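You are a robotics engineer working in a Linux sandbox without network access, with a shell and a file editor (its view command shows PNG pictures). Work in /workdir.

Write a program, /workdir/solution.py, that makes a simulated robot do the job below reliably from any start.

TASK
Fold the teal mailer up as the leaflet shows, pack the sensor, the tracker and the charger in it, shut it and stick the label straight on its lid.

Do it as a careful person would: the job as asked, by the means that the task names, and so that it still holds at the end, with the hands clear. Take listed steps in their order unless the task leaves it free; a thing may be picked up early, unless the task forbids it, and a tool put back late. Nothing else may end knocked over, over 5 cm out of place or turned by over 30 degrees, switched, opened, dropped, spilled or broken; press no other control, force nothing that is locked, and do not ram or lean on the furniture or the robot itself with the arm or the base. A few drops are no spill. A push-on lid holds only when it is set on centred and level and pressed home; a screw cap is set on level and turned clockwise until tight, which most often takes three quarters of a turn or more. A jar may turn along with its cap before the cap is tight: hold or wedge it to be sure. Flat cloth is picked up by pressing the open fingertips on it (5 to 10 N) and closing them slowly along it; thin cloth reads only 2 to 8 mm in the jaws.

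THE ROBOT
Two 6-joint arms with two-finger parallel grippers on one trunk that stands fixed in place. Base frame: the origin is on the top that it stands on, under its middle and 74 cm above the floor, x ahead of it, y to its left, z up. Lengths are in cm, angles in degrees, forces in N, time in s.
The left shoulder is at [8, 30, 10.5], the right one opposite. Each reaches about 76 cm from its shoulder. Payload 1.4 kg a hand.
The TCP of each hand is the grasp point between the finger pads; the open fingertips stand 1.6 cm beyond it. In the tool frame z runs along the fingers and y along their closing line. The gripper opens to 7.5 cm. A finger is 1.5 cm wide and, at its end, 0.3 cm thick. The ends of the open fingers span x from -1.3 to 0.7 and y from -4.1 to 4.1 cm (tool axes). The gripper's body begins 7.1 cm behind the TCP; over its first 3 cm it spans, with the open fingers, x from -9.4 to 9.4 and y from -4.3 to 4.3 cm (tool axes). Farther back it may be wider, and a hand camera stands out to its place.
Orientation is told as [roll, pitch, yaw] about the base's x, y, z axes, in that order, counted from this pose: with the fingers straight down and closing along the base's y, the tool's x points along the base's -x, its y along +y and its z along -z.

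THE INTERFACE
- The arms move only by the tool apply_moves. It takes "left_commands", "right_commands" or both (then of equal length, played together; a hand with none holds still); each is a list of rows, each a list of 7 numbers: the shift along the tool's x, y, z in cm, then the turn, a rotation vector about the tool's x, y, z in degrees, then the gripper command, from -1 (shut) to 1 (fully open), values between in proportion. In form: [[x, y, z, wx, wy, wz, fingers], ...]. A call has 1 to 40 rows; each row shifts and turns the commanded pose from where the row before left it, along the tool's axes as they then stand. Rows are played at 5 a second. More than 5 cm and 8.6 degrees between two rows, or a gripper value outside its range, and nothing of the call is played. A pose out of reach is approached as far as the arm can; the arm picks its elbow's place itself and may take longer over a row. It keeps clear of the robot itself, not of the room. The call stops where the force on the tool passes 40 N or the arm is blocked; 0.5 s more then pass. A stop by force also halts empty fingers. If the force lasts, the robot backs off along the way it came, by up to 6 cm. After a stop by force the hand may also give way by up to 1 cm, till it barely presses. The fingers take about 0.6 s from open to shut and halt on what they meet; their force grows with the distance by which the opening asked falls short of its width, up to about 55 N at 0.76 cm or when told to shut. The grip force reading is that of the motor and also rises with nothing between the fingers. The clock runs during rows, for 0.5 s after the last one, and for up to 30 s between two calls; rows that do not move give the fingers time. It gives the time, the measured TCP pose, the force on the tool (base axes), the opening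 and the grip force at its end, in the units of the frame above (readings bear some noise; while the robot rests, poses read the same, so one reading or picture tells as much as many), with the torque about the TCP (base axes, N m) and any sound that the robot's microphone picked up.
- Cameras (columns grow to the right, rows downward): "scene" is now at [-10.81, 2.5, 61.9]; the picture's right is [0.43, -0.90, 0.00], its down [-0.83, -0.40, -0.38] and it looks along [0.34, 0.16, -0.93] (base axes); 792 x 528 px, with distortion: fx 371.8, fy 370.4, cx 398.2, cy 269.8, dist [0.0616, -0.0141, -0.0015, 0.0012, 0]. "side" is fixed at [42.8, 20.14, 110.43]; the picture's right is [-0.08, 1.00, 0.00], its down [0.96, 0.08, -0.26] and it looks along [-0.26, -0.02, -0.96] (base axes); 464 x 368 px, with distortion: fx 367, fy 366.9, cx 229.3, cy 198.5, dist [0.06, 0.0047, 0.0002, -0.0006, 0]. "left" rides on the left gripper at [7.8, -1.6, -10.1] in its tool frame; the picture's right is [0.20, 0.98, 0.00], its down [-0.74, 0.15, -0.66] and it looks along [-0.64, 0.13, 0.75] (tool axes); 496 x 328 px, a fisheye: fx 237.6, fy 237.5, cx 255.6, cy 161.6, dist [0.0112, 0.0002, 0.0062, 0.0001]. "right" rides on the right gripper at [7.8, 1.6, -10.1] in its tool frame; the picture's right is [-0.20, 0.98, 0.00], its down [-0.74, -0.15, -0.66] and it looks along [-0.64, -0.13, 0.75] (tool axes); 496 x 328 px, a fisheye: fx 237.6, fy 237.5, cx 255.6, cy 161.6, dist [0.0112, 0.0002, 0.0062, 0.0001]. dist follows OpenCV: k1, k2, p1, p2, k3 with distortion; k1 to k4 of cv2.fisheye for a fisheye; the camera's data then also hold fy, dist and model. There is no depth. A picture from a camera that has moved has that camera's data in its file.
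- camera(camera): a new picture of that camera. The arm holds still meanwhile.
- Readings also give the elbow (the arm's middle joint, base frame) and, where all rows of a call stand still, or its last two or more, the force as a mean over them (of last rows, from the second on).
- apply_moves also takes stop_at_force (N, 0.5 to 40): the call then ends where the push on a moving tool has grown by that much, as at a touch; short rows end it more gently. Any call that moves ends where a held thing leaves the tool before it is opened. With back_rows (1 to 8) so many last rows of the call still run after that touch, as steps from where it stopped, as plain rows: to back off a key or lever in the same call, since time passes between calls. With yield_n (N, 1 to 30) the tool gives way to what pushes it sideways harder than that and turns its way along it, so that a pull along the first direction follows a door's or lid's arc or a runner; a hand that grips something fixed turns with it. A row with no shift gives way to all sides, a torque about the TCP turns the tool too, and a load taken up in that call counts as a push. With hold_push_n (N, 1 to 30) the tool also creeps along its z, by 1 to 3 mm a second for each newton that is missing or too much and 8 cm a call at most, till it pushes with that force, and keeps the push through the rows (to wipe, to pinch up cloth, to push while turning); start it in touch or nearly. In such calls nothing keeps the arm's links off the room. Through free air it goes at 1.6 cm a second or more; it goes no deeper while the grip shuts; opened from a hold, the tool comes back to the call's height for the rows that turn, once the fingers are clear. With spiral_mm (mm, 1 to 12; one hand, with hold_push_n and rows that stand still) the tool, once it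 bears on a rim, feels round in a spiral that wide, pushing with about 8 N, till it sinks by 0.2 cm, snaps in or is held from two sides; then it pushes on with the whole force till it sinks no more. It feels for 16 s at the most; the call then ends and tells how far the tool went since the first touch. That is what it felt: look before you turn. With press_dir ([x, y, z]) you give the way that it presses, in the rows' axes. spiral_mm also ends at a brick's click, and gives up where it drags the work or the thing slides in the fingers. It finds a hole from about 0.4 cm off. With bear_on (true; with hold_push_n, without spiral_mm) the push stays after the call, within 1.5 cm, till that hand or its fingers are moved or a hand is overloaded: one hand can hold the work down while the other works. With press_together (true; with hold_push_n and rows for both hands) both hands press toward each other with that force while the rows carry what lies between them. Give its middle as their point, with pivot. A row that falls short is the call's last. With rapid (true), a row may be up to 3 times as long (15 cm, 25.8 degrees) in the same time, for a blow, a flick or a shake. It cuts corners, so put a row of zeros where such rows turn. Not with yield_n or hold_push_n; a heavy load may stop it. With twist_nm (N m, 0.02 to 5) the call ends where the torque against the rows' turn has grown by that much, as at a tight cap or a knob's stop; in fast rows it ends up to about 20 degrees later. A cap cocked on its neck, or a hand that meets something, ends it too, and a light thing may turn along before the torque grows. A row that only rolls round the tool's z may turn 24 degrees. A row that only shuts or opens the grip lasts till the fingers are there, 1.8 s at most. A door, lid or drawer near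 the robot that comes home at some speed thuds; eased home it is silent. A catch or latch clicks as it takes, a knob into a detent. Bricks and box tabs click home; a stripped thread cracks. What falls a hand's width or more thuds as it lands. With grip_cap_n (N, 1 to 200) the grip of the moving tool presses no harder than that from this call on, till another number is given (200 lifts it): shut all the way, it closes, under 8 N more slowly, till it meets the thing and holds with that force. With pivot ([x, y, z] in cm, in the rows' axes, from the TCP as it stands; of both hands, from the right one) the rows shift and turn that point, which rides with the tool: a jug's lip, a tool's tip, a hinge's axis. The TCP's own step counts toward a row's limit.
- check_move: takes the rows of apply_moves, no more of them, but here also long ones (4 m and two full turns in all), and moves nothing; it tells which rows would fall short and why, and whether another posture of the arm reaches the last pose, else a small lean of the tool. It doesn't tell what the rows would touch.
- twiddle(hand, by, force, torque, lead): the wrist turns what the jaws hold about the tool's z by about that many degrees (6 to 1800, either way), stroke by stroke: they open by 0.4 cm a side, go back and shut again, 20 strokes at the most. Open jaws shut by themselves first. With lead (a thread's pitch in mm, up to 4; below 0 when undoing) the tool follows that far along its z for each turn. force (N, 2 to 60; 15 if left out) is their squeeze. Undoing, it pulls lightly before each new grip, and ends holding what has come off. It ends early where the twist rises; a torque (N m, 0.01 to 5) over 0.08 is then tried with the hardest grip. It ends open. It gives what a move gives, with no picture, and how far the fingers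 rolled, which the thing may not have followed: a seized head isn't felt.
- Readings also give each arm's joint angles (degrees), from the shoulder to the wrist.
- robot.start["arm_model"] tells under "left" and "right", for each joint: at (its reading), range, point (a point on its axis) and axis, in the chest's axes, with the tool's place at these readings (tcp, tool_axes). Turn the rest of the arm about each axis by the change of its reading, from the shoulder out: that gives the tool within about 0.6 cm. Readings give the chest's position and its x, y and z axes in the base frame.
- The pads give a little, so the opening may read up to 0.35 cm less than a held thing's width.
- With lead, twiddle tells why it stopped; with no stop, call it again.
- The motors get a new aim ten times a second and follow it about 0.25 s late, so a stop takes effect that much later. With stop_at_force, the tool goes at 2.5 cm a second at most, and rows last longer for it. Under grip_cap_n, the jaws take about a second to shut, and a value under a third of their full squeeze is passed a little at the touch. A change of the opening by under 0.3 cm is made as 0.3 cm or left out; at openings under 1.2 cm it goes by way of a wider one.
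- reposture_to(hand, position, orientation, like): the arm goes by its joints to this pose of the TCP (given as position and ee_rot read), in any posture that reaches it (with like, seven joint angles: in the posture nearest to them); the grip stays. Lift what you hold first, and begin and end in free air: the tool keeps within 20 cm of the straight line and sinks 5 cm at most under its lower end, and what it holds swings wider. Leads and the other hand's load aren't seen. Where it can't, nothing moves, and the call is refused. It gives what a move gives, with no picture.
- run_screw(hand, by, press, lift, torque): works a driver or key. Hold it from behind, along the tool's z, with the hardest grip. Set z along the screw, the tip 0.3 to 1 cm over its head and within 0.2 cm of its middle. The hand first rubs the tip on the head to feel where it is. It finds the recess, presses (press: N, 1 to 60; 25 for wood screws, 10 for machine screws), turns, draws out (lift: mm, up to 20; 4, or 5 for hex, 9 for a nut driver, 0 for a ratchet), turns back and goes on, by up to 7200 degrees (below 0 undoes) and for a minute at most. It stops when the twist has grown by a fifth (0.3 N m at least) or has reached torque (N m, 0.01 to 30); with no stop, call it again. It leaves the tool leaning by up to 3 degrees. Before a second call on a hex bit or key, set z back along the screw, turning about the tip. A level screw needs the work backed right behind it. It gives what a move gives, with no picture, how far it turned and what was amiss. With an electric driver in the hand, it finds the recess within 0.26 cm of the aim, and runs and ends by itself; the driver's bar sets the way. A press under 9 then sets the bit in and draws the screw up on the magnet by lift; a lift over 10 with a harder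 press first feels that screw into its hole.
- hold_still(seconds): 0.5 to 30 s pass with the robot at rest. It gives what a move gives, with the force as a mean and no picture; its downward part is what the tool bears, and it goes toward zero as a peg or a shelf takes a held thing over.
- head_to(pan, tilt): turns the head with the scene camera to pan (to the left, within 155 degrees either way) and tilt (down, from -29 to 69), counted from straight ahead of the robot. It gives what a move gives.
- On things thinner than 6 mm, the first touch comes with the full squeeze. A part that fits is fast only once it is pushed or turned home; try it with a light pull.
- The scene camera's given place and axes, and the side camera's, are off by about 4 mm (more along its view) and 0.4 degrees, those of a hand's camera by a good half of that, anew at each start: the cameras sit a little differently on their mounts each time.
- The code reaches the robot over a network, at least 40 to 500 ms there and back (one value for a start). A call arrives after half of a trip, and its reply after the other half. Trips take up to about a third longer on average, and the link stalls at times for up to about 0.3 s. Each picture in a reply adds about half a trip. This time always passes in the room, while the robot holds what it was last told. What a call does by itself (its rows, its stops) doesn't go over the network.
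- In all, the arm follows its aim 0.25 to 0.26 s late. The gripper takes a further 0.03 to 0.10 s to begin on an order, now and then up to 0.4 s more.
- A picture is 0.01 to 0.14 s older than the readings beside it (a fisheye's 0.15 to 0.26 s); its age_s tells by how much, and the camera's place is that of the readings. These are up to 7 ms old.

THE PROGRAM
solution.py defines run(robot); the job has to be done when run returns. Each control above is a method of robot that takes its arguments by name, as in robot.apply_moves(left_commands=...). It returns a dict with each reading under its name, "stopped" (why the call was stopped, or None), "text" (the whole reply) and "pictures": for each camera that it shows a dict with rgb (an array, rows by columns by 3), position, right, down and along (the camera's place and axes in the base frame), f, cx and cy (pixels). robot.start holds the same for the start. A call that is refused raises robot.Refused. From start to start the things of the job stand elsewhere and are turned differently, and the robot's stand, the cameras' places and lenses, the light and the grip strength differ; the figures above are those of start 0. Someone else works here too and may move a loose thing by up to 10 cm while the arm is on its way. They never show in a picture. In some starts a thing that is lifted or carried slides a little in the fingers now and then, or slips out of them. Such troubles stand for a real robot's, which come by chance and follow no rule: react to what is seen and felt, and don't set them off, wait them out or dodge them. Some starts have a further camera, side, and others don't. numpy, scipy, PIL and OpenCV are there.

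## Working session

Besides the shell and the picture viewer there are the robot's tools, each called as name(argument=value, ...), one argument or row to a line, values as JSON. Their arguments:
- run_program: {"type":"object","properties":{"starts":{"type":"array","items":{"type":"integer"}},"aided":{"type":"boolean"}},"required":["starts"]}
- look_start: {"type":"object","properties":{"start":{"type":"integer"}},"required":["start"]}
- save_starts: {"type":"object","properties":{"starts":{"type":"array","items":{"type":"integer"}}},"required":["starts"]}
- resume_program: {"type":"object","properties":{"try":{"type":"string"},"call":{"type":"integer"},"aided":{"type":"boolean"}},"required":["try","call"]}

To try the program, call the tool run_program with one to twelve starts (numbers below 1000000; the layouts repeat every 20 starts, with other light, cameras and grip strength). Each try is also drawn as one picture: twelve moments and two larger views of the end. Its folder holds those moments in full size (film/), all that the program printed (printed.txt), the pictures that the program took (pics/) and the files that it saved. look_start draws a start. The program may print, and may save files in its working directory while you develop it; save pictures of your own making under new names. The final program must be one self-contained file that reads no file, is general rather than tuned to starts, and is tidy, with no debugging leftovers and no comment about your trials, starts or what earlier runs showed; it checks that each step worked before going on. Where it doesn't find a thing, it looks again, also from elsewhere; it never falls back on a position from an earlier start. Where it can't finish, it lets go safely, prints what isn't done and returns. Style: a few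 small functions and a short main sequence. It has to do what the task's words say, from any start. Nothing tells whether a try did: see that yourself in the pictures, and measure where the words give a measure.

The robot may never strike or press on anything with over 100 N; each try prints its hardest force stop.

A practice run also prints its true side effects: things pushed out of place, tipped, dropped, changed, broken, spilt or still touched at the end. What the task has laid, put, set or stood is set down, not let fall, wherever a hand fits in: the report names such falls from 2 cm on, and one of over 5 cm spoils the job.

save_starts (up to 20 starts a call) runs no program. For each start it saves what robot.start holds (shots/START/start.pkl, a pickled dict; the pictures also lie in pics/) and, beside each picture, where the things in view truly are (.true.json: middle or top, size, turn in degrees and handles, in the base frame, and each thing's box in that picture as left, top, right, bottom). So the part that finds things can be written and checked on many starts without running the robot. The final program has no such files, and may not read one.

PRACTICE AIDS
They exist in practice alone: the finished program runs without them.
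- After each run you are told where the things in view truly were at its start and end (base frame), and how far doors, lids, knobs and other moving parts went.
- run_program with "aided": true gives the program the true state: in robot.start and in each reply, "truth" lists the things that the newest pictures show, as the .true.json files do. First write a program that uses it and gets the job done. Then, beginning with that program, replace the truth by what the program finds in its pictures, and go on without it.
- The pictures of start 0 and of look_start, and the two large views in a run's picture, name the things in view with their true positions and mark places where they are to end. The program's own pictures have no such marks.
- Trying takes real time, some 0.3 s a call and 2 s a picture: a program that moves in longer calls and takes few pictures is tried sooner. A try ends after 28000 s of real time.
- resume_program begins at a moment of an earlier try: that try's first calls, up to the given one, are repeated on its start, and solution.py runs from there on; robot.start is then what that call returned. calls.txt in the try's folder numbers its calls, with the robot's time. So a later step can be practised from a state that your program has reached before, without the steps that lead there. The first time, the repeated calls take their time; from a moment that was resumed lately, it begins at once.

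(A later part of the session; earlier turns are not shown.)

```bash
cd /workdir; cp solution.py dev/old/sol050.py; grep -E 'AGAIN|STUCK|ALL DONE|CRASH|Starting|REFUSED|SLOW' runs/050_start*/log.txt | cut -c1-200; wc -l dev/*.py | tail -30
```

```text
runs/050_start18/log.txt:  AGAIN 2 the charger lies in the way
runs/050_start18/log.txt:  AGAIN 2 the mailer could not be put in place
runs/050_start18/log.txt:ALL DONE
runs/050_start22/log.txt:  AGAIN 2 the tracker lies in the way
runs/050_start22/log.txt:  AGAIN 2 the charger lies in the way
runs/050_start22/log.txt:  AGAIN 3 the charger lies in the way
runs/050_start22/log.txt:  AGAIN 2 the blank would not slide to the table's edge
runs/050_start22/log.txt:ALL DONE
runs/050_start27/log.txt:  AGAIN 2 the charger lies in the way
runs/050_start27/log.txt:Starting this step again: the charger is not to be seen.
runs/050_start27/log.txt:  AGAIN 3 the charger lies in the way
runs/050_start27/log.txt:Starting this step again: the charger is not to be seen.
runs/050_start27/log.txt:  AGAIN 4 the charger lies in the way
runs/050_start27/log.txt:Starting this step again: the charger is not to be seen.
runs/050_start27/log.txt:  AGAIN 5 the charger lies in the way
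runs/050_start27/log.txt:Starting this step again: the charger is not to be seen.
runs/050_start27/log.txt:  AGAIN 6 the charger lies in the way
runs/050_start27/log.txt:Starting this step again: the charger is not to be seen.
runs/050_start27/log.txt:  AGAIN 7 the charger lies in the way
runs/050_start27/log.txt:Starting this step again: the charger has been moved.
runs/050_start27/log.txt:STUCK Stuck('the charger lies in the way') 127
runs/050_start39/log.txt:  AGAIN 2 the charger lies in the way
runs/050_start39/log.txt:ALL DONE
runs/050_start40/log.txt:  AGAIN 2 the charger lies in the way
runs/050_start40/log.txt:Starting this step again: the arm was held up (stopped in row 2 (right hand): the force on the tool passed its limit at 40 N (the readings are from after the stop); the comman
runs/050_start40/log.txt:  AGAIN 2 the sensor is not in the mailer
runs/050_start40/log.txt:  SLOW 513 dab 133
runs/050_start40/log.txt:ALL DONE
runs/050_start46/log.txt:  AGAIN 2 the charger lies in the way
runs/050_start46/log.txt:  AGAIN 2 the blank would not slide to the table's edge
runs/050_start46/log.txt:  AGAIN 2 the mailer could not be put in place
runs/050_start46/log.txt:Starting this step again: the arm was held up (stopped in row 6 (left hand): the force on the tool passed its limit at 40 N (the readings are from after the stop); the command
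runs/050_start46/log.txt:  AGAIN 2 an ear does not stay in
runs/050_start46/log.txt:Starting this step again: the arm was held up (stopped in row 12 (right hand): the force on the tool passed its limit at 40 N (the readings are from after the stop); the comma
runs/050_start46/log.txt:  AGAIN 2 a side wall has not locked
runs/050_start46/log.txt:ALL DONE
runs/050_start48/log.txt:ALL DONE
runs/050_start50/log.txt:  AGAIN 2 the charger lies in the way
runs/050_start50/log.txt:  AGAIN 2 the blank would not slide to the table's edge
runs/050_start50/log.txt:ALL DONE
runs/050_start52/log.txt:  AGAIN 2 the tracker lies in the way
runs/050_start52/log.txt:  AGAIN 2 the charger lies in the way
runs/050_start52/log.txt:  AGAIN 2 the mailer could not be put in place
runs/050_start52/log.txt:Starting this step again: the sensor had to be turned first.
runs/050_start52/log.txt:  AGAIN 2 the sensor is not in the mailer
runs/050_start52/log.txt:Starting this step again: the sensor had to be turned first.
runs/050_start52/log.txt:  AGAIN 3 the sensor is not in the mailer
runs/050_start52/log.txt:ALL DONE
runs/050_start53/log.txt:Starting this step again: the tracker has been moved.
runs/050_start53/log.txt:  AGAIN 2 the tracker lies in the way
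runs/050_start53/log.txt:  AGAIN 3 the tracker lies in the way
runs/050_start53/log.txt:  AGAIN 2 the charger lies in the way
runs/050_start53/log.txt:Starting this step again: the charger is not in the fingers.
runs/050_start53/log.txt:  AGAIN 3 the charger lies in the way
runs/050_start53/log.txt:  AGAIN 2 the blank would not slide to the table's edge
runs/050_start53/log.txt:ALL DONE
runs/050_start54/log.txt:  AGAIN 2 the charger lies in the way
runs/050_start54/log.txt:  AGAIN 2 a side wall has not locked
runs/050_start54/log.txt:  AGAIN 3 a side wall has not locked
runs/050_start54/log.txt:STUCK Stuck('a side wall has not locked') 376
runs/050_start55/log.txt:  AGAIN 2 the charger lies in the way
runs/050_start55/log.txt:  AGAIN 2 the blank would not slide to the table's edge
runs/050_start55/log.txt:Starting this step again: the arm was held up (stopped in row 1 (right hand): the force on the tool passed its limit at 40 N (the readings are from after the stop); the comman
runs/050_start55/log.txt:  AGAIN 2 a side wall has not locked
runs/050_start55/log.txt:Starting this step again: the arm was held up (stopped in row 4 (right hand): the force on the tool passed its limit at 40 N (the readings are from after the stop); the comman
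runs/050_start55/log.txt:  AGAIN 3 a side wall has not locked
runs/050_start55/log.txt:STUCK Stuck('a side wall has not locked') 305
     8 dev/t29.py
    24 dev/t3.py
    21 dev/t30.py
    20 dev/t4.py
    14 dev/t5.py
     7 dev/t6.py
    12 dev/t7.py
     6 dev/t8.py
    20 dev/t9.py
    23 dev/tc.py
     9 dev/te.py
     8 dev/tj.py
    18 dev/tk.py
    30 dev/tm.py
    12 dev/tr.py
    19 dev/tv.py
    21 dev/u1.py
     7 dev/u2.py
     7 dev/u3.py
    10 dev/u4.py
     8 dev/u5.py
    18 dev/u6.py
    11 dev/u7.py
     5 dev/u8.py
    15 dev/u9.py
    12 dev/v1.py
    14 dev/v2.py
     4 dev/v3.py
     7 dev/v4.py
  3473 total
```

```bash
cd /workdir
wc -l dev/{core,see,fold,find,job,steps,lid,pack,label,main,harness}.py; cat dev/steps.py
```

```text
  402 dev/core.py
  162 dev/see.py
   73 dev/fold.py
  187 dev/find.py
  131 dev/job.py
  264 dev/steps.py
   86 dev/lid.py
  120 dev/pack.py
  141 dev/label.py
   19 dev/main.py
  202 dev/harness.py
 1787 total
from job import *

PLOUGH = [(-32, 6, -1, 33, 20), (-28, 6, -1.5, 33, 20), (-27, 6, 0, 32, 20), (-25.5, 5.5, 4, 20, 25), (-23, 5, 9, 10, 30), (-21, 5, 11, 8, 30),
          (-18, 4, 12.5, 8, 30), (-16, 4, 12, 8, 30), (-14.5, 4, 9.5, 8, 30), (-12.5, 4, 5.5, 12, 25), (-10.5, 3, 3, 18, 20)]
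ROLL = [(4.3, 20.5, 1, 38), (3.5, 19, 4.5, 42), (2, 16.5, 7.5, 52), (1, 13, 9.3, 65), (-0.3, 10, 9.3, 80), (-0.7, 7.5, 8.5, 90, 2),
        (-0.7, 5.8, 7.8, 90, 5), (-0.7, 5, 6.5, 90, 7.5), (-0.7, 5, 4.8, 90, 7.5),
        (-1, 5.6, 3.3, 90, 6), (-1, 7, 2.2, 90, 3.6)]
RAKE = [(-11.2, 17.5, 9, OPEN), (-11.2, 11.8, 3, OPEN), (-10.2, 11.8, 3, OPEN), (-8.2, 13, 3, OPEN), (-6, 12.9, 3.5, 4)]
CREEP = 11


def close_on_card(job, arm, path):
    job.move({arm: path}, 8, rest=3)
    print('    pinch', arm.gap)  # DEV
    if not 0.08 < arm.gap < 1:
        raise Stuck("the card is not between the fingers")


def pinch(job, arm, grip, gap, come):
    """Come in to this grip on a sheet of card and close on it."""
    job.hover({arm: grip.but(by=come, gap=gap)})
    job.move({arm: grip.but(gap=gap)}, 10, rest=1)
    job.settle([arm], 0.3, 2)
    close_on_card(job, arm, [grip])


def drag(job, arm, press, shift):
    """Press on what lies under this aim and slide it along."""
    push = 2.5 * unit(shift) - 6 * Z
    job.move({arm: [press.but(by=1.5 * Z), press, press.but(force=-6 * Z), press.but(force=push), press.but(by=shift, force=push)]}, 6, rest=1)
    show(job, arm)  # DEV
    job.lift(arm)


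def slide_to_edge(job):
    """Slide the flat blank until its front wall juts out over the table's edge."""
    def wanted():
        box = job.box
        return np.array([job.edge - 7 + 0.06 * abs(box.yaw) - box.x, 14 + 0.15 * max(box.yaw, 0) - box.y, 0])

    def slide():
        arm, shift = job.right, wanted() * min(1.65, 16 / np.linalg.norm(wanted()))
        ahead = Aim(job.box.at((-5, 0, 0.3)) + 4 * unit(shift), hand(70, 15), 4.5)
        above, press, _ = first_reached(arm, ([aim.but(by=6 * Z), aim, aim.but(by=shift)] for y in (0, 3, 6, 9) for aim in [ahead.but(by=-y * Y)]), 2)
        job.hover({arm: above})
        drag(job, arm, press, shift)
        job.box = Frame(*(job.box.at((0, 0, 0)) + 0.6 * shift)[:2], job.box.yaw)

    def there():
        return abs(wanted()[0]) < 1 and abs(wanted()[1]) < 4

    if not there():
        job.insist(slide, there, "the blank would not slide to the table's edge", tries=5)


def carry(job, stations):
    """Pinch the front wall and carry the mailer through as many of these stations as one grip allows."""
    def on_wall(box, v, R, lift):
        return box.aim((5.65, v, 3.0 + lift), R)

    def progress(arm, v, R):
        aims = [on_wall(job.box, v, R, 5)] + [on_wall(station, v, R, lift) for station in stations]
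        return next((k for k, aim in enumerate(aims) if not arm.reaches([aim])), len(aims)) - 1

    lift = 3.0 if len(stations) > 3 else 1.0
    arms = [job.left if stations[-1].yaw > 0 else job.right] if job.captive else [job.right, job.left]
    grips = [(arm, v, hand(heading, tilt)) for v in (0, 3, -3) for tilt in (10, 0, 20, -10, -20, 30) for heading in (90, -90) for arm in arms]
    count, (arm, v, R) = max(((progress(*grip), grip) for grip in grips), key=lambda choice: choice[0])
    if count < 1:
        raise Stuck("no hand can carry the mailer on")
    print('grip', arm.name, v, R[:, 2], count, len(stations))  # DEV
    pinch(job, arm, on_wall(job.box, v, R, 0), 5.5, 6 * Z)
    job.move({arm: [on_wall(station, v, R, lift) for station in [job.box] + stations[:count]]}, 10)
    job.box = stations[count - 1]
    job.move({arm: on_wall(job.box, v, R, 0.6)}, 5, rest=1)
    job.settle([arm], 0.25, 2)
    job.move({arm: on_wall(job.box, v, R, 0)}, 3, rest=1)
    show(job, arm)  # DEV
    job.lift(arm, by=6, gap=4)


def place_box(job, setback, y, yaw, slack=1.0):
    """Bring the mailer to this pose, its middle setback from the table's edge; a flat lid is swung wide of the arm's foot."""
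    goal = Frame(job.edge - setback, y, yaw)

    def move_on():
        by = wrapped(yaw - job.box.yaw)
        wide = 0 if "lid" in job.folds else 4 * min(1, abs(by) / 100)
        carry(job, [Frame(job.box.x + t * (goal.x - job.box.x) + wide * np.sin(np.pi * t), job.box.y + t * (y - job.box.y), job.box.yaw + t * by)
                    for t in np.linspace(0, 1, int(abs(by) / 18) + 2)[1:]])

    def there():
        return abs(job.box.x - goal.x) < slack and not job.box.differs(goal, 2 * slack, 5 * slack)

    if not there():
        job.insist(move_on, there, "the mailer could not be put in place", tries=5)


def overbend(job, arm, box, hinge, aims, angle):
    """Push a wall through these aims, ever harder, until it leans in by the angle, and hold it there while the card gives."""
    drift = np.zeros(3)
    trace = []  # DEV
    for aim in aims:
        drift = job.guide(arm, [aim], drift=drift)
        p, R = arm.pose()
        u, _, z = box.local(p + R[:, 1] * np.sign(R[:, 1] @ box.axes[:, 0]) * aim.gap / 2) - (hinge, 0, 0.6)
        trace += [f"{np.degrees(np.arctan2(z, u * np.sign(hinge))):.0f}/{np.hypot(u, z):.1f}"]  # DEV
        if np.degrees(np.arctan2(z, u * np.sign(hinge))) > angle:
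            break
    job.wait(CREEP)
    print('    arc', *trace); local(job, box, arm)  # DEV


def raise_front(job):
    """Hold the floor down, hook a finger under the front wall and push that far past upright, to where it springs back from."""
    slide_to_edge(job)
    side = 1 if job.box.yaw > 1 else -1
    box, (pusher, holder) = job.box.on(side), job.arms[::side]

    def arc(angle, push=0, radius=4.5, off=0.5, inward=0):
        out, up, firm = way(0, -angle), way(0, -angle - 90), np.clip((angle - 105) / 25, 0, 1)
        R = hand(-84 - 6 * firm, 45 - 13 * firm, -35 + 3 * firm)
        return box.aim((5.65, 3, 0.3) + radius * out - off * up, R, 4, push * up - inward * out, finger=X)

    hold, = first_reached(holder, ([box.aim((-6, -1, 0.3), hand(90 + by, 35), OPEN)] for by in (0, 15, 30)))
    job.hover({holder: hold.but(by=7 * Z), pusher: arc(0, 0, 8.8, -7)})
    job.move({holder: hold.but(by=2 * Z), pusher: arc(0, 0, 8.8, -2)})
    job.move({holder: [hold, hold.but(force=-18 * Z)], pusher: arc(-11, 0, 8.3)}, 8)
    job.folds.update({"front": 90, ("front ear", 1): -25, ("front ear", -1): -25})
    job.move({pusher: arc(-16, 0, 5)}, 7, rest=2)
    local(job, box, pusher)  # DEV
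    job.move({pusher: [arc(0, 1, 4.8, inward=1), arc(15, 3, 4.8, inward=1), arc(30, 3), arc(45, 3), arc(60, 3)]}, 7)
    local(job, box, pusher)  # DEV
    knots = [(70, 3), (85, 3), (100, 3.5), (112, 4), (124, 5), (133, 8), (140, 12)] + [(146, push) for push in (15, 17, 19, 21, 23)]
    overbend(job, pusher, box, 5.65, [arc(angle, push, np.interp(angle, [100, 135], [4, 4.7]), 0.35) for angle, push in knots], 148)
    job.move({pusher: [arc(135, 5), arc(120, 2), arc(105, 1), arc(90), arc(70)]}, 8)
    job.lift(pusher, holder, by=6)


def raise_back(job):
    """Hold the floor down, plough in under the lid and push the back wall far past upright."""
    place_box(job, 4.5, -2, -100)
    box, (pusher, holder) = job.box, job.arms

    def plough(u, v, z, dip, heading, force=(0, 0, 0)):
        return box.aim((u, v, z), pointing(way(heading, dip), -Y), force=force)

    def arc(angle, push, dip, off=0.5):
        out, up = way(180, -angle), way(180, -angle - 90)
        return plough(*((-5.65, 1, 0.15) + 5.4 * out - off * up), dip, 5, push * up)

    hold, behind = box.aim((2.4, -1, 0.3), pointing(way(180, 79), -Y)), [plough(-26, 3, 5, 35, 15), plough(-16, 3, 5, 35, 5)]
    flat = job.folds.get("back", 0) < 55
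    job.hover({holder: hold.but(by=10 * Z), pusher: plough(-33, 6, 5, 33, 20)})
    job.move({holder: [hold.but(by=2 * Z), hold, hold.but(force=-20 * Z)]}, 8)
    job.folds.update({"back": 88, "lid": -40, ("back ear", 1): -35, ("back ear", -1): -35})
    job.move({pusher: [plough(*knot) for knot in PLOUGH] if flat else behind}, 8)
    knots = [(35, 1, 20), (45, 2, 22), (60, 3, 25), (80, 4, 28), (100, 5, 31), (120, 6, 34), (135, 10, 35, 0.3), (146, 15, 35, 0.3)]
    knots += [(155, push, 35, 0.3) for push in (18, 20, 22, 23, 24, 24)]
    overbend(job, pusher, box, -5.65, [arc(*knot) for knot in knots[0 if flat else 3:]], 166)
    job.move({pusher: [arc(130, 4, 35), arc(105, 1, 35), arc(85, 0, 35)] + behind[::-1]}, 8)
    job.lift(holder)


def raise_walls(job):
    job.insist(lambda: raise_front(job), lambda: job.folds["front"] > 83, "the front wall does not stand", tries=5)
    job.insist(lambda: raise_back(job), lambda: job.folds["back"] > 85, "the back wall does not stand", tries=4)


def crease(job, arm, grip, angles):
    """Turn a pinched flap from the first angle to the second, hold it while the card gives, and ease it back to the third."""
    job.move({arm: [grip(angle) for angle in np.linspace(angles[0], angles[1], 9)]}, 8)
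    show(job, arm); truth(job)  # DEV
    job.wait(CREEP)
    job.move({arm: [grip(angle) for angle in np.linspace(angles[1], angles[2], 5)]}, 8, rest=1)


def fold_ear(job, box, arm, end):
    """Pinch the front (end 1) or back (end -1) ear and turn it in; a back ear is first raked out from under the lid."""
    def grip(angle, gap=0.0):
        heading = 90 + end * angle
        R = hand(heading - 180, 22) if end > 0 else hand(heading, 6)
        return box.aim((end * 5.65, 9.48, 4.2) + 3.4 * way(heading, 0), R, gap)

    name = ("front ear" if end > 0 else "back ear", box.side)
    start = max(job.folds[name], -30 if end > 0 else 25)
    path = [grip(start, 5.5).but(by=5 * Z), grip(start, 5.5)]
    if job.folds[name] < 25 and end < 0:
        path = [box.aim(p, hand(90, -30), gap, finger=-X) for *p, gap in RAKE]
    job.travel({arm: path[0]})
    job.move({arm: path[1]}, rest=1)
    close_on_card(job, arm, path[2:] + [grip(start, 2.5), grip(start)])
    job.folds[name] = 90
    crease(job, arm, grip, (start, 157, 95))
    job.lift(arm, by=5, gap=3.5)


def fold_ears(job):
    place_box(job, 2.3, 0, 0)
    for side in (1, -1):
        def unfolded():
            return [end for end, name in ((-1, "back ear"), (1, "front ear")) if job.folds[name, side] < 78]

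        def fold_both():
            place_box(job, 2.3, 0, 0, slack=1.7)
            box, (worker, holder) = job.box.on(side), job.arms[::side]
            hold = box.aim((-1, -16, 0.3), hand(90, 35), 5)
            job.hover({holder: hold.but(by=6 * Z)})
            job.move({holder: [hold, hold.but(force=-14 * Z)]}, 8)
            for end in unfolded():
                fold_ear(job, box, worker, end)
            job.lift(holder)

        job.insist(fold_both, lambda: not unfolded(), "an ear does not stay in")


def stroke_down(job, arm, grip):
    """Close to this grip on a doubled wall and push down; tells whether the fingers slid along it."""
    job.move({arm: grip.but(gap=1.8)}, 4, rest=1)
    job.move({arm: [grip] * 4 + [grip.but(by=-0.5 * Z), grip.but(by=-1.2 * Z, force=-18 * Z)]}, 2, rest=2)
    local(job, job.box, arm); truth(job)  # DEV
    low = grip.but(p=arm.pose()[0])
    job.move({arm: low})
    job.move({arm: low.but(gap=1.8)}, rest=1)
    return low.p[2] < grip.p[2] - 2


def roll_side(job, side):
    """Lift a side flap from below, lay it over the ears and squeeze its tabs into the floor."""
    juts_out = job.box.on(side).at((3.85, 33, 0))[0] > job.edge + 0.8
    place_box(job, 2, 0, -2 * side, slack=1.6 if juts_out else 0.6)
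    box, (worker, holder) = job.box.on(side), job.arms[::side]

    def at(u, v, z, dip, gap=0.0):
        return box.aim((u, v, z), pointing(way(-90, dip), -X), gap, finger=-Y)

    hold, rolled = box.aim((-0.5, -4.5, 0.3), pointing(way(90, 68), -Y), 4), job.folds.get(("top", side), 0) > 60
    job.hover({holder: hold.but(by=10 * Z), worker: at(-0.7, 5, 10, 90, OPEN) if rolled else at(4.8, 27, 6, 50)})
    job.move({holder: [hold.but(by=2 * Z), hold, hold.but(force=-14 * Z)]}, 8)
    job.folds.update({("outer", side): 90, ("top", side): 88, ("inner", side): 92})
    if not rolled:
        job.move({worker: at(4.8, 26, 1, 42)})
        job.settle([worker])
        job.move({worker: [at(4.8, 25.5, -2.2, 38), at(4.8, 21, -2.2, 38)]}, 8)
    drift = job.guide(worker, [at(*knot) for knot in ROLL[7 if rolled else 0:]], 6)
    job.move({holder: hold.but(force=-6 * Z)})
    for height, gap in ((2.8, 0.88), (4.4, 0.8), (2.6, 0.78), (4.4, 0.94), (2.8, 0.85), (3.6, 0.72)):
        stroke_down(job, worker, at(0, 8.6, height + drift[2], 90, 1.8).but(gap=gap))
        if job.clicks >= 2:
            break
    for gap in (0.9, 0.96, 1.02):
        if stroke_down(job, worker, at(0, 8.6, 4.6 + drift[2], 90, 1.8).but(gap=gap)):
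            break
    job.lift(worker, gap=3)
    job.lift(holder)


def roll_sides(job):
    for side in (1, -1):
        job.clicks = 0
        job.insist(lambda: roll_side(job, side), lambda: job.clicks >= 2 and job.folds["outer", side] > 80, "a side wall has not locked")
        square = {**{(name, side): 90 for name in HALF_PANELS if name != "wing"}, "front": 90, "back": 90}
        job.folds.update(square)
        job.captive.update(square)
```

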